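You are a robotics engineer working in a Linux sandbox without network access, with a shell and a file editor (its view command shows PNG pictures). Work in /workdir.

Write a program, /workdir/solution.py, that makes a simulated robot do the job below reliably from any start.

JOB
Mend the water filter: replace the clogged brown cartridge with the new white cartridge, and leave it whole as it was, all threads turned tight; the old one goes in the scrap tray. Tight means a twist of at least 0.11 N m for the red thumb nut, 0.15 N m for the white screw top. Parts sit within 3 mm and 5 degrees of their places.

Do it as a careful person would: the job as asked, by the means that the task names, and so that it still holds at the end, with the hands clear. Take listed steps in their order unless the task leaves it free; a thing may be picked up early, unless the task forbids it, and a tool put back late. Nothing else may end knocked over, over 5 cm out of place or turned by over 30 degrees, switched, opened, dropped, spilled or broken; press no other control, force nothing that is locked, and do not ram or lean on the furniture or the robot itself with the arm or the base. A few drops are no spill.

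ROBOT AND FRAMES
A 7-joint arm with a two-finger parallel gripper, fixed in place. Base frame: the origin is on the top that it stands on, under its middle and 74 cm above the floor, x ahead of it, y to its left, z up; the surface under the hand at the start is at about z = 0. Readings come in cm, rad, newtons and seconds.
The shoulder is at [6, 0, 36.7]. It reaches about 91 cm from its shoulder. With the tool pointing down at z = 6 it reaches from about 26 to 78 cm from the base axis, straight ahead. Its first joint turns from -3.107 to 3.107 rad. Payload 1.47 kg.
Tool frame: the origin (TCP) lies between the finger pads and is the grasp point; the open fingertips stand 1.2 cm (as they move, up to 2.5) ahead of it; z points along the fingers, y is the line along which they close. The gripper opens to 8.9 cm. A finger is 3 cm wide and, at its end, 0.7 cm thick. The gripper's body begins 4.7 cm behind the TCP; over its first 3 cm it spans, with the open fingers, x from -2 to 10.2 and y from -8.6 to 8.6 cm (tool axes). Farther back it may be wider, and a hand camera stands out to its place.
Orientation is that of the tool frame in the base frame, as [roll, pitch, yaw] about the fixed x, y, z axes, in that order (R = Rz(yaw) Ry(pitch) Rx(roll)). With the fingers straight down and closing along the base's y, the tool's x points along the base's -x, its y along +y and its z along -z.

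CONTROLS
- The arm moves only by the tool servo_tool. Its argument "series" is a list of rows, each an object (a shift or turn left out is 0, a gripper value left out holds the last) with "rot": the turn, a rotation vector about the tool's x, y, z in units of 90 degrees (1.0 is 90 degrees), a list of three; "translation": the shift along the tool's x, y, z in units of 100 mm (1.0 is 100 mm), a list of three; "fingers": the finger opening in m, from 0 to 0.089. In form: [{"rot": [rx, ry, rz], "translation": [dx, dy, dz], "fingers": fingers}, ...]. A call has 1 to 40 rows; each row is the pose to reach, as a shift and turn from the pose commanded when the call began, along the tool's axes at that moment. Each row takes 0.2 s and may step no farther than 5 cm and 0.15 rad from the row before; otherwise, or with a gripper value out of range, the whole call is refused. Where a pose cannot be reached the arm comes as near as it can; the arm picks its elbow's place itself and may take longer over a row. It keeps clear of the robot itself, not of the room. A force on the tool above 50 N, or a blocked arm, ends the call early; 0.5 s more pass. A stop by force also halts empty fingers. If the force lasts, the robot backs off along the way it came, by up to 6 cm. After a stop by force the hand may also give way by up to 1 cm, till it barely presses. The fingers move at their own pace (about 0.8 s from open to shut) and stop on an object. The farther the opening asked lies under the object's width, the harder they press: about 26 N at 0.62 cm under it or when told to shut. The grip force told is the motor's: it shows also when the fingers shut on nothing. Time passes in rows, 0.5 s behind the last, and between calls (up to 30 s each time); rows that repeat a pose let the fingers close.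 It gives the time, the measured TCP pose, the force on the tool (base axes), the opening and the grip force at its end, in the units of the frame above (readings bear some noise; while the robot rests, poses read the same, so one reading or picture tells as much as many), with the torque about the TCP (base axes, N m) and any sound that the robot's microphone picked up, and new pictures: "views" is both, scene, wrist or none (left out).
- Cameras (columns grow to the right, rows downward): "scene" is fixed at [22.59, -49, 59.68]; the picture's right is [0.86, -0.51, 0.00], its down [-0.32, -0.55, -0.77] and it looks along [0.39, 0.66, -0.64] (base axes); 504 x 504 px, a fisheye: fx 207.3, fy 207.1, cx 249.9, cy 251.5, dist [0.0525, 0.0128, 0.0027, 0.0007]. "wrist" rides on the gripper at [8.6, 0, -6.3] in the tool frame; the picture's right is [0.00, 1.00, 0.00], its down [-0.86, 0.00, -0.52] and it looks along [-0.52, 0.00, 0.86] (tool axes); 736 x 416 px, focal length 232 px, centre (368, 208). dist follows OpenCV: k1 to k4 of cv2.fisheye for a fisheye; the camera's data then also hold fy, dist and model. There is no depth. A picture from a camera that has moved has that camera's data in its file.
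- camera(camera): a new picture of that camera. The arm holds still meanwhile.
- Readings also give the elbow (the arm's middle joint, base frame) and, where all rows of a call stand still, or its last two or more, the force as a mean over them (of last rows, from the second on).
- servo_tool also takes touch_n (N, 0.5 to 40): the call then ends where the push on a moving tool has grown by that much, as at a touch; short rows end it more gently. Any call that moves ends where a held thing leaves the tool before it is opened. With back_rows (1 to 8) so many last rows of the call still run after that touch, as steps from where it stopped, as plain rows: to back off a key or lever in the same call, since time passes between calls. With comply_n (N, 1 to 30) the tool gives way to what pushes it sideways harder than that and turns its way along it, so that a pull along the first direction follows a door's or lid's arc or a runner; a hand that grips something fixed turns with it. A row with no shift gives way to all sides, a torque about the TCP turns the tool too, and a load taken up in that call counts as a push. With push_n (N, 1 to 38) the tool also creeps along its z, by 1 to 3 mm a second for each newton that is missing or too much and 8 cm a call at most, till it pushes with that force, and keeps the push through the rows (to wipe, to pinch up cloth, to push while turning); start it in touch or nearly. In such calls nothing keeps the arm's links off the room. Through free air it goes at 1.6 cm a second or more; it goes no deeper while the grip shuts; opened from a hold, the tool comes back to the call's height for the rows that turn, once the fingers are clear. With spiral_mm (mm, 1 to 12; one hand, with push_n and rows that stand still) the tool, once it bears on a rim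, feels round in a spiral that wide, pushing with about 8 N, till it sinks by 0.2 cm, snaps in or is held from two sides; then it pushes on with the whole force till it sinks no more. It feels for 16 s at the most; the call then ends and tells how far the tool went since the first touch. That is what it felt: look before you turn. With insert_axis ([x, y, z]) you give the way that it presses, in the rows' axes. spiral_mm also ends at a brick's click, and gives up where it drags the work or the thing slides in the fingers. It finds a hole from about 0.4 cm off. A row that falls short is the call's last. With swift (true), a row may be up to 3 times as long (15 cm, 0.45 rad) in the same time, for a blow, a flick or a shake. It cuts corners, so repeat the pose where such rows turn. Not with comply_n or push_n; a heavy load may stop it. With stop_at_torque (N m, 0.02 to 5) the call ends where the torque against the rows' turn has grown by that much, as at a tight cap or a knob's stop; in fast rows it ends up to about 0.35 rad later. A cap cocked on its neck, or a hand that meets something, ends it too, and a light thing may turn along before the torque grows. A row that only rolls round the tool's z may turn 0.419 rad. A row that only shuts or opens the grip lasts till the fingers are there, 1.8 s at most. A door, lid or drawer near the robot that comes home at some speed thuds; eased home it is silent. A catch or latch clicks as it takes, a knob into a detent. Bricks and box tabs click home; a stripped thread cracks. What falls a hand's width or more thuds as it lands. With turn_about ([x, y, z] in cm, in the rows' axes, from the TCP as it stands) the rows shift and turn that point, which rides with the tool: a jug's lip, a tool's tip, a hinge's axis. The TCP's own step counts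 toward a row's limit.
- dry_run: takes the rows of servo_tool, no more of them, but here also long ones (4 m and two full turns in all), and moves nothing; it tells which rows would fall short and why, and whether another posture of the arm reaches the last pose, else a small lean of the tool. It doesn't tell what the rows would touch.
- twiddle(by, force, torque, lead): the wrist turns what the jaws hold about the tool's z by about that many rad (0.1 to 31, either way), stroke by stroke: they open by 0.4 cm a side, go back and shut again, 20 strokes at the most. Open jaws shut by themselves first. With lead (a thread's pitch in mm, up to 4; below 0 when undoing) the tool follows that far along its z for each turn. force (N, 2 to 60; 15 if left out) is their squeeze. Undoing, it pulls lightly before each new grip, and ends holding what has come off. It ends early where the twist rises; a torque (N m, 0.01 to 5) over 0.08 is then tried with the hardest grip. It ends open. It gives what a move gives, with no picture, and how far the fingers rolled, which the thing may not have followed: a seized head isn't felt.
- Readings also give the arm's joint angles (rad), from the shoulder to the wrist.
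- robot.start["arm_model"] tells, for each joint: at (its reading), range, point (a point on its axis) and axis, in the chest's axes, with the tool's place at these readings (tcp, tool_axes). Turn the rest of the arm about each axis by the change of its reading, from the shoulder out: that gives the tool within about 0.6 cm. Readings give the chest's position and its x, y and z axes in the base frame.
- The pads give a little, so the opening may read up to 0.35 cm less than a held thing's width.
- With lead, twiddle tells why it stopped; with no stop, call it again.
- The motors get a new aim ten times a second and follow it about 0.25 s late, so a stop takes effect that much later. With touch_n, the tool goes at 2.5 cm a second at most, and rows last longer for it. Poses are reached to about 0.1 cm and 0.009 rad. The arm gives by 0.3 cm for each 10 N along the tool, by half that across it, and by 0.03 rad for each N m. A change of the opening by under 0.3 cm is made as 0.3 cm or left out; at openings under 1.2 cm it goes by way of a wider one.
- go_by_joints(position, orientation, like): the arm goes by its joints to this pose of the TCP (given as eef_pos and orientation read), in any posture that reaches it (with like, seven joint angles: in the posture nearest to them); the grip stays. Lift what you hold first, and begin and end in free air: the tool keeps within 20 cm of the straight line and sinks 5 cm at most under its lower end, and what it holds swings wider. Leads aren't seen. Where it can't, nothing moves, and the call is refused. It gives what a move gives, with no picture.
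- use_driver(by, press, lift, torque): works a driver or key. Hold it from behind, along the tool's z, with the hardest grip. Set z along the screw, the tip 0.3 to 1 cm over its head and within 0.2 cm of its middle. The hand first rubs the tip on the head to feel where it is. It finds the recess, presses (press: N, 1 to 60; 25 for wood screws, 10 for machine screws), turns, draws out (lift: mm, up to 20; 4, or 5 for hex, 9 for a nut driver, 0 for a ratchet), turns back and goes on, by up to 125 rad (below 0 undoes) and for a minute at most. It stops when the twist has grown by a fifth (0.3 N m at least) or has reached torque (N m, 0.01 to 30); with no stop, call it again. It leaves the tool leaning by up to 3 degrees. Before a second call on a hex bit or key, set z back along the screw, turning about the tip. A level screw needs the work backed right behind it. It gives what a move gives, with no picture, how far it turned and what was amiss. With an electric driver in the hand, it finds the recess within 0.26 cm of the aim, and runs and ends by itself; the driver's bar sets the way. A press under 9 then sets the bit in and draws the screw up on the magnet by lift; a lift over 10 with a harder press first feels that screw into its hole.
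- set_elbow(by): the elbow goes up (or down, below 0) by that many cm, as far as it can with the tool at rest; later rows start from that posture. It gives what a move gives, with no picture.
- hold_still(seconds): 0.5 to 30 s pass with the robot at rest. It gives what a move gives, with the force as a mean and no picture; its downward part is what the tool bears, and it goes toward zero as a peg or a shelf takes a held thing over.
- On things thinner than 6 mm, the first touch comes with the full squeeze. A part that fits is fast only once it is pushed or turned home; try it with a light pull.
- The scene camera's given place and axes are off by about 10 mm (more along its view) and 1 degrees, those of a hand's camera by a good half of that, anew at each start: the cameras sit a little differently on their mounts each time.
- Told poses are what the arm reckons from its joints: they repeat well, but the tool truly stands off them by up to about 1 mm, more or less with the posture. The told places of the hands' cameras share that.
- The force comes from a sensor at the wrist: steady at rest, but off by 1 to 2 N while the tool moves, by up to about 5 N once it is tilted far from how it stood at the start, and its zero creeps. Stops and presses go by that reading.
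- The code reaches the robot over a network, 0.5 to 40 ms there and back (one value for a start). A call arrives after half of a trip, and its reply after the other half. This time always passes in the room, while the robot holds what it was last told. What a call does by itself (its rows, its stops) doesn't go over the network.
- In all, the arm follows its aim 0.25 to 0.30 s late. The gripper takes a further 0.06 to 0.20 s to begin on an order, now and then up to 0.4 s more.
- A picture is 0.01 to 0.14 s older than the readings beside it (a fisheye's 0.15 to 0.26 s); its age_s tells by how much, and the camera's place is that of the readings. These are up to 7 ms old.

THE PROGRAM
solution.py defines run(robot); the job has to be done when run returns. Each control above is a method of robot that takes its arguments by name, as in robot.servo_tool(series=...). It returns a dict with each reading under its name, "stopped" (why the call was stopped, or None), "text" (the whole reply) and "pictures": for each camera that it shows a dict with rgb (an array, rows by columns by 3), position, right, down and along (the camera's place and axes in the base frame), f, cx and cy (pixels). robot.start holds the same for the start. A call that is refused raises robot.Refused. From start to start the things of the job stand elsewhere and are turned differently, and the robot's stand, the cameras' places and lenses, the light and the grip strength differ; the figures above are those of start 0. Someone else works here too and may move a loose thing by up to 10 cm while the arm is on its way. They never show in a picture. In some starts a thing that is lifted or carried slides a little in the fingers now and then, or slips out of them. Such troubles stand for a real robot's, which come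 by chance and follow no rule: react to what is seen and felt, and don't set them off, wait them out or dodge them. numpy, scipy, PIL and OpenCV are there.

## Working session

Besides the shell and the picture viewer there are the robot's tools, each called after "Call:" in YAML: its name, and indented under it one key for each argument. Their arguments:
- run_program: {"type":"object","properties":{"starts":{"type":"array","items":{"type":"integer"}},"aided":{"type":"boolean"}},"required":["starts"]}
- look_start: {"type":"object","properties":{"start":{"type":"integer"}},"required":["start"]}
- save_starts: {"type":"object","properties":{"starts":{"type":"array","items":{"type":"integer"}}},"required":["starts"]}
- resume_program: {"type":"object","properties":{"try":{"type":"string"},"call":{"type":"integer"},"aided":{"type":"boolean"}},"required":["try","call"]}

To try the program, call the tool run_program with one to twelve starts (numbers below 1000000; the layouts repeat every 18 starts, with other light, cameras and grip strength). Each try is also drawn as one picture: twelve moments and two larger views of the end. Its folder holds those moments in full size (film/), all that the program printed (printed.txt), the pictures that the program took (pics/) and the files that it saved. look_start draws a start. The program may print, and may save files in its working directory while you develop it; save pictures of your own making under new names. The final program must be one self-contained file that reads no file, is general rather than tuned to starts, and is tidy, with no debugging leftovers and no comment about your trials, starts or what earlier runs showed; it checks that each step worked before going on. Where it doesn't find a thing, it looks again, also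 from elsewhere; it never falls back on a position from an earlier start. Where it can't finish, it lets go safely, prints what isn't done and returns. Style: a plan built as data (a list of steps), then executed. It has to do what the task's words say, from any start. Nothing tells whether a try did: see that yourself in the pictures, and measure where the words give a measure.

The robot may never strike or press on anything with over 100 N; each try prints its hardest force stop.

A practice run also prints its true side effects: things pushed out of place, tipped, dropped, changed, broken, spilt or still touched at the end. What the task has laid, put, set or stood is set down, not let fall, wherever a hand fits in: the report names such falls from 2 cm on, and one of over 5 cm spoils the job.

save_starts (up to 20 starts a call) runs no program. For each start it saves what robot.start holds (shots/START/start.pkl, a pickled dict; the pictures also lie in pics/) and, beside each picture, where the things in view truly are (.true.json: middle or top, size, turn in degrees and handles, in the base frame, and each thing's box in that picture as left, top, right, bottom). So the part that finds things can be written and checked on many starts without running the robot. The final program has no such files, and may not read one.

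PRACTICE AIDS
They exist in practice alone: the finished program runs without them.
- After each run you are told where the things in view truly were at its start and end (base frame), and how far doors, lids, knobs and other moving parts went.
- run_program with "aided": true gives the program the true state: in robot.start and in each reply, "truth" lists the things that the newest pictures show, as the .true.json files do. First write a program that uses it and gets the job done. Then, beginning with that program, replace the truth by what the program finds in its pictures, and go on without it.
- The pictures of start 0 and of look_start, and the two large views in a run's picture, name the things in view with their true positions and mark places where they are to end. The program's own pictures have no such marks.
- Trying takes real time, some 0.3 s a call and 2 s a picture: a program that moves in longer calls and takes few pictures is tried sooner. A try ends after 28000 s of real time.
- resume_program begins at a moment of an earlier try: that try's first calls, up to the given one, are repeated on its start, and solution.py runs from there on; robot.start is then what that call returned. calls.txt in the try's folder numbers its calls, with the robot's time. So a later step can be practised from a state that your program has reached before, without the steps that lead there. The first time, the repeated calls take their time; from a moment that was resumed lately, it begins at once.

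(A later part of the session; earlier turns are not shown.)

```bash
cd /workdir; cat src/e_view.py src/f_table.py src/g_arm.py
```

```text
# ---------------------------------------------------------------- pictures

def tool_pose(reply):
    return Pose(np.array(reply["eef_pos"], float), Rotation.from_euler("xyz", reply["orientation"]).as_matrix())


def fingertip(opening):
    """How far the fingertips stand ahead of the tool point."""
    return np.sqrt(5.5 ** 2 - (opening / 2 - 0.9) ** 2) - 2.93


def box_corners(*spans):
    return np.array(np.meshgrid(*spans), float).reshape(3, -1).T


def look_up(image, pixels):
    """The image's values at these pixels, zero outside of it."""
    flat = np.clip(pixels.reshape(-1, 2), -9, 9999).astype(np.float32)
    padded = np.resize(flat, (len(flat) // 1024 + 1, 1024, 2))
    values = cv2.remap(image, padded, None, cv2.INTER_LINEAR).reshape((-1,) + image.shape[2:])
    return values[:len(flat)].reshape(pixels.shape[:-1] + image.shape[2:])


class Camera:
    """What is learnt about the hand camera: how it sits on its mount, and how the table looks to it."""

    def __init__(self):
        self.error = Pose(np.zeros(3), np.eye(3))
        self.wood = (34.0, 0.47)

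    def learn_colours(self, views):
        colours = np.vstack([view.hsv[:240:4, ::4].reshape(-1, 3) for view in views])
        hue, saturation, value = colours.T
        woody = (hue > 24) & (hue < 46) & (saturation > 0.3) & (saturation < 0.72) & (value > 0.2)
        if woody.any():
            self.wood = tuple(np.median(colours[woody, :2], axis=0))


class View:
    """A picture of the hand camera."""

    def __init__(self, reply, camera):
        picture = reply["pictures"]["wrist"]
        self.camera = camera
        self.tool, self.opening = tool_pose(reply), reply["gripper_width"]
        self.told = Pose(np.array(picture["position"], float),
                         np.column_stack([picture[axis] for axis in ("right", "down", "along")]))
        self.focal, self.middle = picture["f"], np.array([picture["cx"], picture["cy"]]) - 0.5
        self.rgb = cv2.GaussianBlur(np.asarray(picture["rgb"], np.float32) / 255, (0, 0), 0.7)
        self.hsv = cv2.cvtColor(cv2.GaussianBlur(self.rgb, (0, 0), 0.8), cv2.COLOR_RGB2HSV)
        self.in_the_way = []

    @property
    def eye(self):
        return self.told @ self.camera.error

    def pixels(self, points):
        """Where points that are given in the camera's frame lie in the picture."""
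        depth = points[..., 2:]
        return np.where(depth > 0.5, self.middle + self.focal * points[..., :2] / np.maximum(depth, 0.5), -99)

    def project(self, points):
        return self.pixels(self.eye.local(points))

    def open_part(self, margin=0.1):
        """1 where neither the gripper nor what is in the way covers the picture."""
        mask = np.zeros(self.rgb.shape[:2], np.float32)
        mask[2:-14, 2:-2] = 1
        inner, tip, edge = self.opening / 2 - margin, fingertip(self.opening) + margin, 1.5 + margin
        solids = list(self.in_the_way)
        for side in (-1, 1):
            finger = box_corners([-edge, edge], side * np.array([inner, inner + 0.9 + 2 * margin]), [tip - 5.5, tip])
            linkage = np.vstack([box_corners([-edge, edge], side * (inner + np.array([0.3, 2.8])), [tip - 3.8]),
                                 box_corners([-edge, edge], side * np.array([1.5, 8.6]), [-6.5])])
            solids += [self.tool.apply(finger), self.tool.apply(linkage)]
        for solid in solids:
            cv2.fillConvexPoly(mask, cv2.convexHull(np.round(self.project(solid)).astype(np.int32)), 0)
        return mask

    def colour(self, name):
        """1 where the picture has this colour."""
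        hue, saturation, value = np.moveaxis(self.hsv, -1, 0)
        wood_hue, wood_saturation = self.camera.wood
        if name == "wood":
            mask = (np.abs(hue - wood_hue - 0.5) < 6) & (saturation > max(0.27, wood_saturation - 0.18)) \
                & (saturation < wood_saturation + 0.25) & (value > 0.08)
        elif name == "white":
            mask = (saturation < 0.24) & (value > 0.4)
        elif name == "orange":
            mask = (hue > 5) & (hue < wood_hue - 8) & (saturation > 0.6) & (value > 0.25)
        elif name == "blue":
            mask = (hue > 195) & (hue < 245) & (saturation > 0.4) & (value > 0.15)
        return mask.astype(np.float32)

    def edge_field(self, blur):
        """The strength of the picture's edges, as a vector at twice the angle of their normal."""
        across, down = (cv2.Sobel(self.rgb, cv2.CV_32F, *order, scale=0.125) for order in ((1, 0), (0, 1)))
        field = np.dstack([(across ** 2 - down ** 2).sum(-1), 2 * (across * down).sum(-1)])
        field = cv2.GaussianBlur(field, (0, 0), blur)
        return field / (np.linalg.norm(field, axis=-1, keepdims=True) + 0.02 ** 2) * self.open_part()[..., None]

    def trace(self, shape, pose, spacing):
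        """The outline of a shape that is posed in the camera's frame: its points, their pixels and normals."""
        points, tangents = shape.outline(pose.inverse().p, spacing * np.linalg.norm(pose.p) / self.focal)
        pixels = self.pixels(pose.apply(points))
        return points, pixels, unit(self.pixels(pose.apply(points + 0.01 * tangents)) - pixels)[:, ::-1] * [1, -1]

    def likeness(self, field, shape, pose, shifts):
        """How well the edges bear out the shape at this pose, moved by each of the shifts."""
        eye = self.eye
        pose = eye.inverse() @ pose
        points, _, normals = self.trace(shape, pose, 5)
        doubled = np.column_stack([normals[:, 0] ** 2 - normals[:, 1] ** 2, 2 * normals[:, 0] * normals[:, 1]])
        found = look_up(field, self.pixels(pose.apply(points) + (shifts @ eye.R)[:, None]))
        agreement = np.maximum((found * doubled).sum(-1), 0)
        return (agreement ** 3 / np.maximum((found ** 2).sum(-1), 1e-6)).sum(1) / max(len(points), 1)

    def edges(self, shape, pose, reach):
        """The outline's points in view, the edge pixels found for them, the normals there and the edges' strengths."""
        points, pixels, normals = self.trace(shape, pose, 3)
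        offsets = np.arange(-reach - 1, reach + 1.1, 0.5)
        lines = pixels[:, None] + offsets[:, None] * normals[:, None]
        seen = look_up(self.open_part(), lines).min(1) > 0.5
        profiles = look_up(self.rgb, lines[seen])
        slopes = np.linalg.norm(profiles[:, 2:] - profiles[:, :-2], axis=-1)
        best = 1 + np.argmax(slopes[:, 1:-1] * np.exp(-0.7 * (offsets[2:-2] / reach) ** 2), axis=1)
        before, peak, after = (slopes[np.arange(len(best)), best + k] for k in (-1, 0, 1))
        fine = np.clip(0.25 * (after - before) / np.maximum(2 * peak - before - after, 1e-6), -0.5, 0.5)
        found = pixels[seen] + (offsets[best + 1] + fine)[:, None] * normals[seen]
        return points[seen], found, normals[seen], np.clip((peak - 0.01) / 0.04, 0, 1)


def fit_outline(views, shape, seen_as, count, reaches):
    """Fits some values so that the shape, at seen_as(values, view) in each camera's frame, lies on the edges.

    Gives the values and the share of the outline that the pictures bear out.
    """
    values = np.zeros(count)
    for reach in reaches:
        matches = [view.edges(shape, seen_as(values, view), reach) for view in views]
        strengths = np.concatenate([match[3] for match in matches])
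        if len(strengths) < 12:
            return values, 0.0

        def gaps(values):
            return np.concatenate([((view.pixels(seen_as(values, view).apply(points)) - found) * normals).sum(1)
                                   for view, (points, found, normals, _) in zip(views, matches)])

        values = least_squares(lambda values: np.r_[gaps(values) * strengths, 0.5 * values], values,
                               loss="cauchy", f_scale=0.25 * reach, xtol=1e-4, ftol=1e-4).x
    return values, float(np.mean(strengths * (np.abs(gaps(values)) < 1.2)))


def fit_pose(views, shape, pose, freedoms, reaches=(4, 2.5, 2)):
    """Fits a shape's pose along the freedoms (rows of shift and turn); gives it with its support."""
    values, support = fit_outline(views, shape, lambda values, view: view.eye.inverse() @ pose.nudged(values @ freedoms),
                                  len(freedoms), reaches)
    return pose.nudged(values @ freedoms), support


def search(views, shape, poses, shifts, keep=3):
    """The few best fitting out of these poses, each moved by each of the shifts."""
    fields = [view.edge_field(1.5) for view in views]
    found = []
    for pose in poses:
        scores = sum(view.likeness(field, shape, pose, shifts) for view, field in zip(views, fields))
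        found.append((scores.max(), pose.shifted(shifts[scores.argmax()])))
    return [pose for _, pose in sorted(found, key=lambda pair: -pair[0])[:keep]]


def square(radius, step):
    """Level shifts on a square grid."""
    line = np.arange(-round(radius / step), round(radius / step) + 1) * step
    return box_corners(line, line, [0])


# ---------------------------------------------------------------- the table and what stands on it

class Table:
    """A map of the table in 1 cm cells, from the places where the pictures show bare wood."""

    CORNER = np.array([-60.0, -95.0, 0.0])
    SIZE = (155, 191, 45)
    TALLEST = 28

    def __init__(self, views):
        self.views = views
        self.open_parts = [view.open_part(0.4) for view in views]
        self.cells = np.moveaxis(np.indices(self.SIZE[:2] + (1,))[..., 0], 0, -1) + self.CORNER
        self.bare = self.count("wood", [0])[..., 0] > min(1.5, len(views) / 2)
        self.room = None

    def count(self, colour, heights):
        """In how many pictures each cell, at each of these heights, is in line with this colour (None: any)."""
        points = self.cells[:, :, None] + np.multiply.outer(heights, UP)
        return sum((look_up(open_part if colour is None else open_part * view.colour(colour), view.project(points))
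                    for view, open_part in zip(self.views, self.open_parts)), np.zeros(points.shape[:-1]))

    def share(self, colour, height):
        return self.count(colour, [height])[..., 0] / np.maximum(self.count(None, [height])[..., 0], 1)

    @staticmethod
    def round_mean(layer, inner, outer):
        distance = np.hypot(*np.mgrid[-12:13, -12:13])
        kernel = ((distance >= inner) & (distance <= outer)).astype(np.float32)
        return cv2.filter2D(layer.astype(np.float32), -1, kernel / kernel.sum(), borderType=cv2.BORDER_CONSTANT)

    def peaks(self, score, least, spacing, most=4):
        """The places of a score's highest peaks."""
        score, places = score.copy(), []
        while score.max() > least and len(places) < most:
            near = apart(self.cells, self.cells.reshape(-1, 3)[score.argmax()]) < spacing
            crest = near & (score > 0.85 * score.max())
            places.append(np.average(self.cells[crest], axis=0, weights=score[crest]))
            score[near] = 0
        return places

    def island(self, colour, height, face, around):
        """How much each place looks like a face (inner and outer radius) of this colour with bare table around."""
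        share = self.share(colour, height)
        return self.round_mean(share, *face) * (1.15 - self.round_mean(self.bare, 0, face[1])) \
            * self.round_mean(self.bare * (1 - share), *around) ** 2

    def carve(self, known):
        """Works out how far each place is from what stands on the table, apart from the known cells."""
        unseen = self.count("wood", np.arange(0, self.TALLEST, 2)) < 0.7
        solid = np.zeros(self.SIZE, bool)
        solid[..., :self.TALLEST] = np.repeat(np.logical_and.accumulate(unseen, axis=-1), 2, axis=-1)
        solid[known] = False
        self.room = ndimage.distance_transform_edt(~solid).astype(np.float32)

    def room_at(self, points):
        return ndimage.map_coordinates(self.room, (points - self.CORNER).T, order=1, mode="nearest") - 0.5


def hand_balls(opening):
    """Balls (x, y, z, radius) in the tool's frame that fill the hand."""
    half, tip = opening / 2, fingertip(opening)
    finger = np.array([[-0.9, half + 0.4, tip - 0.6, 0.6], [0.9, half + 0.4, tip - 0.6, 0.6],
                       [0, half + 0.3, tip - 2.3, 1.4], [0, half + 1.2, tip - 4.8, 1.8],
                       [0, half + 2.1, -6.0, 2.0], [0, 2.5, -8.5, 3.3], [8.9, 0.9, -7.3, 2.2]])
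    body = [[5.5, 0, -9.5, 2.8], [0, 0, -12, 5.5], [0, 0, -18, 5.0], [0, 0, -24, 5.5], [7.6, 0, -24.7, 6.0]]
    return np.vstack([finger, finger * [1, -1, 1, 1], body])


class Scene:
    """Where things are, and how much room the hand has among them."""

    STAND_MIDDLE, STAND_HALF = np.array([0.0, 4.8, 0.0]), np.array([13.3, 17.2, 8.6])
    COLUMN = (6.0, 0.0, 6.5, 44.0)

    def __init__(self):
        self.table = self.filter = self.tray = None
        self.stack = {part: part.seat for part in (OLD, SPACER, CARBON, PLATE, NUT, COVER, TOP)}
        self.loose = {}
        self.uneven = []

    def middle(self, part):
        return self.loose[part].apply(part.shape.height / 2 * UP)

    def off_stand(self, points):
        return np.linalg.norm(np.maximum(np.abs(points - self.STAND_MIDDLE) - self.STAND_HALF, 0), axis=-1)

    def posts(self, ignore=()):
        """The known things as upright cylinders (x, y, radius, height)."""
        posts = [self.COLUMN]
        if self.filter is not None:
            posts.append((*self.filter[:2], 9.6, 1.4))
            if "rod" not in ignore:
                posts.append((*self.filter[:2], 3.9, 17.4))
        if self.tray is not None and "tray" not in ignore:
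            posts.append((*self.tray[:2], 8.6, 3.0))
        for part, pose in self.loose.items():
            if part not in ignore:
                hull, middle = pose.apply(part.shape.hull()), self.middle(part)
                posts.append((*middle[:2], np.linalg.norm((hull - middle)[:, :2], axis=1).max(), hull[:, 2].max()))
        return np.array(posts)

    def chart(self, views):
        """Maps the table anew; the stand and the known things are left to their own shapes."""
        table = Table(views)
        known = self.off_stand(table.cells) < 5
        for x, y, radius, _ in self.posts():
            known |= apart(table.cells, (x, y)) < radius + 1.5
        table.carve(known)
        self.table = table

    def room(self, centres, radii, posts):
        """The least gap between these balls and the things around."""
        aside = np.linalg.norm(centres[:, None, :2] - posts[:, :2], axis=-1) - posts[:, 2]
        off_posts = np.hypot(np.maximum(aside, 0), np.maximum(centres[:, 2:] - posts[:, 3], 0)).min(1)
        off_rest = centres[:, 2] - Table.TALLEST if self.table is None else self.table.room_at(centres)
        return (np.min([off_posts, off_rest, self.off_stand(centres)], axis=0) - radii).min()


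# ---------------------------------------------------------------- moving

class Arm:
    """The robot's controls, with the commanded pose kept track of and each move checked."""

    def __init__(self, robot):
        self.robot, self.reply = robot, robot.start
        self.aim = self.pose
        self.holding = False

    @property
    def pose(self):
        return tool_pose(self.reply)

    @property
    def joints(self):
        return np.array(self.reply["joint angles"], float)

    @property
    def opening(self):
        return self.reply["gripper_width"]

    @property
    def gripping(self):
        return self.reply["gripper_force"] > 4

    def call(self, control, **arguments):
        """Uses a control and tells why it stopped, if it did."""
        try:
            self.reply = getattr(self.robot, control)(**arguments)
        except self.robot.Refused as refusal:
            raise Trouble(f"{control} was refused: {refusal}") from None
        if self.holding and not self.gripping:
            self.holding, self.aim = False, self.pose
            raise Slipped("the part slipped out of the fingers")
        return self.reply["stopped"]

    def arrive(self, goal, stopped):
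        self.aim = goal
        if stopped or np.linalg.norm(self.pose.p - goal.p) > 0.7 \
                or np.linalg.norm(turn_between(self.pose.R, goal.R)) > 0.05:
            self.aim = self.pose
            raise Trouble(f"the arm fell short ({stopped or 'out of reach'})")

    def slide(self, goal, step=3.0, touch=None):
        """Moves the tool in a straight line; tells whether a touch of so many newtons ended the move."""
        start = self.aim
        move = start.inverse() @ goal
        rotvec, length = Rotation.from_matrix(move.R).as_rotvec(), np.linalg.norm(move.p)
        count = int(np.ceil(max(length / step, np.linalg.norm(rotvec) / 0.12, 1)))
        if count > 40:
            return self.slide(start.toward(goal, 0.5), step, touch) or self.slide(goal, step, touch)
        rows = [{"translation": (share * move.p / 10).tolist(), "rot": (share * rotvec / (np.pi / 2)).tolist()}
                for share in np.arange(1, count + 1) / count]
        stopped = self.call("servo_tool", series=rows, **({"touch_n": touch} if touch else {}))
        if stopped and touch:
            self.aim = start.toward(goal, (self.pose.p - start.p) @ (goal.p - start.p) / max(length ** 2, 1e-6))
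            return True
        self.arrive(goal, stopped)
        return False

    def lift(self, by, step=3.0):
        self.slide(self.aim.shifted(by * UP), step)

    def swing(self, goal, joints):
        """Goes by the joints to a posture."""
        stopped = self.call("go_by_joints", position=goal.p.tolist(), like=joints.tolist(),
                            orientation=Rotation.from_matrix(goal.R).as_euler("xyz").tolist())
        self.arrive(goal, stopped)

    def open(self, opening):
        self.holding = False
        self.call("servo_tool", series=[{"fingers": min(opening, 8.9) / 100}])

    def grip(self, width):
        """Shuts the fingers on a thing of this width; tells whether they met it."""
        self.call("servo_tool", series=[{"fingers": (width - 0.55) / 100}])
        self.holding = self.gripping and -0.4 < self.opening - width < 0.3
        return self.holding

    def twiddle(self, turns, part, torque):
        """Turns a part on its thread; gives the reply's words."""
        self.holding = False
        self.call("twiddle", by=2 * np.pi * turns, force=15 if turns > 0 else 30, torque=torque,
                  lead=float(np.copysign(part.pitch, turns)))
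        self.aim = self.pose
        return self.reply["stopped"] or ""

    def look(self, camera):
        self.call("servo_tool", series=[{}], views="wrist")
        return View(self.reply, camera)


class Pilot:
    """Chooses poses and postures with room around them, and ways between them."""

    CEILING = 46
    ARM_UP = (0.0, 0.0, 1.7)  # the second to fourth joint, with the hand high over everything

    def __init__(self, arm, scene):
        self.arm, self.scene = arm, scene
        self.kinematics = Kinematics(arm.robot.start)
        self.load = np.zeros((0, 3))

    def room(self, tool, opening, posts, forearm=()):
        balls = np.vstack([hand_balls(opening), np.pad(self.load, ((0, 0), (0, 1)))])
        centres = tool.apply(balls[:, :3])
        if (centres[:, 2] - balls[:, 3]).min() < -0.15:
            return -1.0
        return self.scene.room(np.vstack([centres, *forearm]), np.r_[balls[:, 3], [7.0] * len(forearm)], posts)

    def room_along(self, path, opening, posts):
        rooms = []
        for joints in path:
            tool, points, axes = self.kinematics.chain(joints)
            rooms.append(self.room(tool, opening, posts, [points[4] - back * axes[4] for back in (8, 16)]))
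        return min(rooms)

    def rank(self, options, opening, ignore):
        """The options (cost, pose to work at, pose to come from) that the arm can take, with their postures."""
        posts, now, ranked = self.scene.posts(ignore), self.arm.joints, []
        for cost, work, hover in sorted(options, key=lambda option: option[0]):
            if ranked and cost > min(entry[0] for entry in ranked) - 0.4:
                break
            if min(self.room(work.toward(hover, share), opening, posts) for share in (0, 0.5, 1)) < 0.5:
                continue
            for joints in self.kinematics.postures(hover, now)[:3]:
                path = self.kinematics.follow(joints, hover, work)
                room = self.room_along(path, opening, posts) if path else 0
                if room >= 0.5:
                    margin = min(self.kinematics.margin(posture) for posture in path)
                    wrist = min(abs(posture[5]) for posture in path)
                    strain = 0.12 * np.abs(joints - now).sum() + abs(joints[2]) + 0.5 * max(4 - room, 0) \
                        + 5 * max(0.5 - margin, 0) + 5 * max(0.45 - wrist, 0) + 0.7 * max(abs(joints[4]) - 1.3, 0)
                    ranked.append((cost + strain, work, hover, joints))
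        return sorted(ranked, key=lambda entry: entry[0])

    def ladder(self, pose, joints, posts):
        """Poses and postures on a line along which the tool can rise from a pose: straight up or else aslant."""
        offset = at_height(pose.p - self.kinematics.shoulder, 0)
        easing = unit(offset) * np.sign(45 - np.linalg.norm(offset))
        least = min(self.room_along([joints], self.arm.opening, posts) - 0.2, 0.3)
        ladders = []
        for slope in (0.0, 0.4, 0.8):
            rungs = [(pose, joints)]
            while rungs[-1][0].p[2] < self.CEILING:
                higher = rungs[-1][0].shifted(3 * (UP + slope * easing))
                path = self.kinematics.follow(rungs[-1][1], rungs[-1][0], higher)
                if path is None or self.room_along(path[-1:], self.arm.opening, posts) < least:
                    break
                rungs.append((higher, path[-1]))
            ladders.append(rungs)
            if rungs[-1][0].p[2] > 33:
                break
        return max(ladders, key=len)

    def way(self, hover, joints):
        """The least raised pose here from which the joints can swing to a goal, and the stops on the way; or None."""
        arm, kinematics, posts = self.arm, self.kinematics, self.scene.posts()
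        least = np.clip(self.room_along([arm.joints, joints], arm.opening, posts) - 0.2, 0.5, 1.5)
        floor = min(arm.aim.p[2], hover.p[2]) - 1.5
        ladders = self.ladder(arm.aim, arm.joints, posts), self.ladder(hover, joints, posts)
        for detour, height in product((False, True), np.arange(floor, self.CEILING + 3, 3)):
            (up, first), (over, last) = (min(rungs, key=lambda rung: abs(rung[0].p[2] - height)) for rungs in ladders)
            corners = [first] + [np.r_[end[0], self.ARM_UP, end[4:]] for end in (first, last) if detour] + [last]
            path = self.steps(corners, 0.12, 1)
            if min(kinematics.chain(posture)[0].p[2] for posture in path) > floor \
                    and self.room_along(path, arm.opening, posts) >= least:
                stops = self.steps(corners, 1.2, np.inf)[:-1]
                return up, [(kinematics.chain(stop)[0], stop) for stop in stops] + [(over, last)]
        return None

    @staticmethod
    def steps(corners, size, norm):
        """Postures along straight joint moves between the corners, in steps of no more than this size."""
        counts = [int(np.linalg.norm(end - start, norm) / size) + 1 for start, end in zip(corners, corners[1:])]
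        return np.vstack([np.linspace(start, end, count + 1)[1:] for start, end, count in zip(corners, corners[1:], counts)])

    def approach(self, options, ignore=(), opening=None):
        """Takes the tool to the best option's pose to come from, and gives its pose to work at."""
        arm = self.arm
        for _, work, hover, joints in self.rank(options, opening or arm.opening, ignore)[:6]:
            way = self.way(hover, joints)
            if way is None:
                continue
            up, stops = way
            try:
                if up.p[2] > arm.aim.p[2] + 0.1:
                    arm.slide(up)
                for pose, posture in stops:
                    arm.swing(pose, posture)
                if arm.aim.p[2] > hover.p[2] + 0.1:
                    arm.slide(hover)
            except Slipped:
                raise
            except Trouble:
                continue
            return work
        return None

    def rise(self, height):
        """Lifts the tool straight up to this height, or as far as the arm can."""
        arm = self.arm
        for z in np.arange(height, arm.aim.p[2] + 0.1, -2):
            if self.kinematics.follow(arm.joints, arm.aim, arm.aim.raised_to(z)):
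                arm.slide(arm.aim.raised_to(z))
                return

    def visit(self, poses):
        """Takes the tool to the best of these poses; tells whether it got there."""
        return self.approach([(0.0, pose, pose) for pose in poses]) is not None
```

```bash
cd /workdir; cat src/h_eyes.py
```

```text
# ---------------------------------------------------------------- finding things

ALONG_TABLE = 0.5 * np.eye(6)[:2]
ANY_WAY = np.diag([0.5, 0.5, 0.5, 0.15, 0.15, 0.15])


def stances(part, place):
    """The ways that a part may rest at a place: standing, propped on an edge, or on its side."""
    radius, half = part.shape.radius, part.shape.height / 2
    ways = [(0.0, 0.0, half + floor) for floor in (0.0, 0.8)]
    ways += [(0.27, heading, half + 0.55) for heading in np.arange(6) * np.pi / 3]
    if half > 0.8:
        ways += [(np.pi / 2, heading, radius) for heading in np.arange(12) * np.pi / 6]
    if part in (NUT, TOP):
        ways.append((np.pi, 0.0, half))
    turns = [(turn(tilt * level(heading)), z) for tilt, heading, z in ways]
    return [Pose(at_height(place, z) - half * R[:, 2], R) for R, z in turns]


class Eyes:
    """Looks at things with the hand camera and keeps the scene up to date."""

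    SURVEY_HEIGHT = 42.0
    # cost, slant of the line of sight, lean of the hand, added distance
    CLOSE_VIEWS = ((0, 0.47, 0.0, 0), (1.5, 0.7, 0.3, 0), (1.5, 0.0, -0.2, 0), (2, 0.47, 0.0, 7), (2.5, 0.85, 0.6, 0),
                   (3, 0.0, -0.5, 4))

    def __init__(self, arm, scene, pilot):
        self.arm, self.scene, self.pilot = arm, scene, pilot
        self.camera = Camera()
        self.shoulder = pilot.kinematics.shoulder
        self.mount = arm.pose.local(arm.reply["pictures"]["wrist"]["position"])

    def look(self):
        view = self.arm.look(self.camera)
        if len(self.pilot.load):
            view.in_the_way.append(view.tool.apply(self.pilot.load))
        return view

    def views_from(self, *choices):
        """A picture from one pose out of each choice that the arm can reach."""
        return [self.look() for poses in choices if self.pilot.visit(poses)]

    def from_above(self, place, height, heading):
        """Poses from which the camera looks straight down on a place."""
        return [Pose(at_height(place - 5 * level(heading + turned), height), hand_axes(heading + turned, -0.4))
                for turned in (0.0, 0.5, -0.5)]

    def high_views(self, spots):
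        """Pictures from high up, at these (azimuth, distance, heading) about the shoulder."""
        return self.views_from(*(self.from_above(self.shoulder + distance * level(azimuth), self.SURVEY_HEIGHT,
                                                 azimuth + heading) for azimuth, distance, heading in spots))

    def survey(self):
        """Finds the filter, calibrates the camera on it, maps the table and finds the tray and the new cartridge."""
        scene = self.scene
        self.pilot.rise(self.SURVEY_HEIGHT)
        scene.table = scene.filter = scene.tray = None
        views, azimuth = [], bearing(self.arm.pose.p - self.shoulder)
        for offsets in ((0.5, 0.0, -0.5), (-1.0, 1.0), (1.6, -1.6), (-2.2, 2.2)):
            views += self.high_views([(azimuth + offset, 47, 0.6) for offset in offsets])
            self.camera.learn_colours(views)
            scene.filter = self.spot_filter(views)
            if scene.filter is not None:
                break
        else:
            raise Trouble("the filter was not found")
        azimuth = bearing(scene.filter - self.shoulder)
        views += self.high_views([(azimuth - 0.55, 48, 1.0), (azimuth, 55, 2.2), (azimuth + 0.55, 48, 3.4)])
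        scene.chart(views)
        views += self.calibrate()
        table = Table(views)
        trays = table.peaks(table.island("orange", 1.5, (0, 6), (9.5, 11.5)), 0.2, 9)
        if not trays:
            raise Trouble("the scrap tray was not found")
        scene.tray = trays[0]
        scene.chart(views)
        score = table.island("white", 4.4, (0, 1.5), (4, 6)) * (apart(table.cells, scene.filter) > 8.5)
        for place in table.peaks(score, 0.03, 6):
            close = self.close_views(NEW, place, 2)
            if self.examine(NEW, place, close):
                scene.chart(views + close)
                return
        raise Trouble("the white cartridge was not found")

    @staticmethod
    def spot_filter(views):
        table = Table(views)
        for place in table.peaks(table.island("white", 1.5, (4.5, 6.5), (8.5, 10.5)), 0.1, 9):
            for view in sorted(views, key=lambda view: apart(view.eye.p, place))[:2]:
                guess = search([view], WHOLE_FILTER, [upright(place)], square(3, 0.25))[0]
                pose, support = fit_pose([view], WHOLE_FILTER, guess, np.eye(6)[:3])
                if support > 0.6:
                    return at_height(pose.p, 0)
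        return None

    def calibrate(self):
        """Finds how the camera sits on its mount from pictures of the filter, taken all round."""
        place = self.scene.filter
        azimuth = bearing(place - self.shoulder)
        spots = [(0, 27, 0.0, [heading]) for heading in (-0.8, -2.4, 2.4, 0.8)] \
            + [(0, 21.5, 0.0, (0.8, 2.4)), (-6, 28, -0.4, (0.8, 2.4)), (10, 27, 0.5, (1.6, 2.4, -1.6, -2.4, 0.4))]
        views = self.views_from(*([Pose(at_height(place + back * level(azimuth + heading), height),
                                        hand_axes(azimuth + heading, lean)) for heading in headings]
                                  for back, height, lean, headings in spots))
        if len(views) < 5:
            raise Trouble("the filter could not be looked at from all sides")
        for shape, reaches in ((Shape(BASE), (16, 10, 6)), (WHOLE_FILTER, (8, 5, 3, 2, 1.5))):
            def seen_as(values, view):
                error = self.camera.error.nudged(values[2:] * [0.5, 0.5, 0.5, 0.01, 0.01, 0.01])
                return (view.told @ error).inverse() @ upright(place + at_height(values, 0))

            values, support = fit_outline(views, shape, seen_as, 8, reaches)
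            self.camera.error = self.camera.error.nudged(values[2:] * [0.5, 0.5, 0.5, 0.01, 0.01, 0.01])
            place = place + at_height(values, 0)
        if support < 0.65:
            self.camera.error = upright(np.zeros(3))
            raise Trouble("the pictures of the filter do not agree")
        self.scene.filter = place
        return views

    def find_base(self, view, within=1.2):
        """The place of the filter's base in a picture, near where it was, or None."""
        stacked = sum((part.on_rod(height) for part, height in self.scene.stack.items()), ())
        base = Shape(BASE, screens=tuple((radius + 0.15, bottom, top) for radius, bottom, top in stacked))
        tiles = [upright(self.scene.filter + shift) for shift in square(max(within - 2, 0), 4)]
        pose, support = max((fit_pose([view], base, guess, ALONG_TABLE)
                             for guess in search([view], base, tiles, square(min(within, 2), 0.15))),
                            key=lambda fit: fit[1])
        return pose.p if support > 0.6 else None

    def hunt_filter(self):
        """Finds the filter anew, from above."""
        for height, heading in ((32, 1.6), (38, 3.1), (42, -1.6)):
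            place = self.scene.filter
            for view in self.views_from(self.from_above(place, height, bearing(place - self.shoulder) + heading)):
                place = self.find_base(view, within=14)
                if place is not None:
                    self.scene.filter = place
                    return
        raise Trouble("the filter was not found again")

    def height_on_rod(self, view, part, lowest, highest):
        """How high a part sits on the rod, or None if it isn't seen there."""
        shape = Shape(part.shape.cylinders[1:] if part in (COVER, NUT) else part.shape.cylinders)
        poses = [upright(at_height(self.scene.filter, z)) for z in np.arange(lowest, highest + 0.1, 0.2)]
        fits = [fit_pose([view], shape, guess, np.diag([0.05, 0.05, 0.3, 0, 0, 0])[:3], (3, 2))
                for guess in search([view], shape, poses, square(0.1, 0.1))]
        pose, support = max(fits, key=lambda fit: fit[1])
        return pose.p[2] if support > 0.6 else None

    def stays_behind(self, view, part, lift):
        """Tells whether a part's lower rim is seen on its seat and not raised by the lift of the part above."""
        radius = part.shape.cylinders[0][0]
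        rim = Shape(((radius, 0.0, 0.02),), screens=((radius, 0.0, part.shape.height),))
        field = view.edge_field(1.0)
        seated, raised = (view.likeness(field, rim, upright(at_height(self.scene.filter, part.seat + by)),
                                        square(0.2, 0.05)).max() for by in (0.0, lift))
        return seated > max(0.4, raised + 0.15)

    def close_views(self, part, place, count):
        """Pictures of a part on the table from close by, each from another side."""
        middle, distance = at_height(place, part.shape.height / 2), max(part.shape.height, part.width) + 14
        views = []
        for _ in range(count):
            options = []
            for cost, slant, lean, farther in self.CLOSE_VIEWS:
                for heading in HEADINGS:
                    ray, R = np.sin(slant) * level(heading) + np.cos(slant) * UP, hand_axes(heading, lean)
                    pose = Pose(middle + (distance + farther) * ray - R @ self.mount, R)
                    alike = max([ray @ unit(view.eye.p - middle) for view in views], default=0)
                    options.append((cost + 40 * max(alike - 0.8, 0), pose, pose))
            if self.pilot.approach(options) is not None:
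                views.append(self.look())
        return views

    def examine(self, part, place, views):
        """Looks in close pictures for a part that may rest in any way at a place; tells whether it is there."""
        if not views:
            return False
        pose, support = max((fit_pose(views, part.shape, guess, ANY_WAY, (6, 4, 2.5, 2))
                             for guess in search(views, part.shape, stances(part, place), square(2.6, 0.2), 5)),
                            key=lambda fit: fit[1])
        if support > 0.62:
            self.scene.loose[part] = pose
        return support > 0.62

    def sight(self, part):
        """Checks that a part still rests as it did, and finds its place exactly."""
        views = self.close_views(part, self.scene.middle(part), 1)
        if not views:
            return False
        guess = search(views, part.shape, [self.scene.loose[part]], square(2, 0.1))[0]
        pose, support = fit_pose(views, part.shape, guess, ALONG_TABLE)
        if support > 0.62:
            self.scene.loose[part] = pose
        return support > 0.62

    def hunt(self, part, hint):
        """Searches the table for a part, farther and farther around the hint."""
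        scene, views = self.scene, []
        scene.loose.pop(part, None)
        azimuth, distance = bearing(hint - self.shoulder), np.clip(apart(hint, self.shoulder), 32, 60)
        spot = self.shoulder + distance * level(azimuth)
        for height, radius in ((32, 20), (42, 70)):
            views += self.views_from(*(self.from_above(spot + 7 * level(azimuth + side), height, azimuth + side)
                                       for side in (0.8, 2.9, -1.3)))
            table = Table(views)
            middle = min(part.shape.height, part.width) / 2
            foreign = (1 - table.share("wood", middle)) * (table.count(None, [middle])[..., 0] > 1.5)
            score = table.round_mean(foreign, 0, 1.5) ** 2 * table.round_mean(table.bare, part.width, part.width + 2)
            score *= (apart(table.cells, hint) < radius) & (scene.table.room[..., 1] > 1)
            for x, y, size, _ in scene.posts():
                score[apart(table.cells, np.array([x, y])) < size] = 0
            if any(self.examine(part, place, self.close_views(part, place, 2)) for place in table.peaks(score, 0.1, 6)):
                return
        raise Trouble(f"the {part.name} was not found")

    def sight_tray(self, view):
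        """Finds the tray in a picture, near where it was; tells whether it is there."""
        table = Table([view])
        seen, orange = (table.count(colour, [0.2, 2.8]) for colour in (None, "orange"))
        score = table.round_mean(orange.min(-1) - 2 * (seen - orange).max(-1), 0, 6.5)
        places = table.peaks(score * (apart(table.cells, self.scene.tray) < 14), 0.45, 9, 1)
        if places:
            self.scene.tray = places[0]
        return bool(places)

    def find_hold(self, view, part, hold):
        """The pose of the held part in the tool's frame, or None where the picture doesn't show it well."""
        hidden, view.in_the_way = view.in_the_way, []
        x, y, z = view.tool.R.T
        pivot = view.tool.apply(fingertip(part.width) * UP - 1.0 * UP)
        pose = view.tool @ hold
        poses = [Pose(pivot + R @ (pose.p - pivot), R @ pose.R) for R in (turn(a * y) for a in np.arange(-12, 13) * 0.06)]
        freedoms = np.array([np.r_[0.3 * x, 0, 0, 0], np.r_[0.3 * z, 0, 0, 0], np.r_[0.05 * y, 0, 0, 0],
                             np.r_[0, 0, 0, 0.03 * y]])
        guesses = [pose] + search([view], part.shape, poses, square(1.2, 0.1)[:, :2] @ [x, z])
        fits = [fit_pose([view], part.shape, guess, freedoms, (5, 3, 2)) for guess in guesses]
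        view.in_the_way = hidden
        pose, support = max(fits, key=lambda fit: fit[1])
        if support < fits[0][1] + 0.06:
            pose, support = fits[0]
        return view.tool.inverse() @ pose if support > 0.6 else None
```

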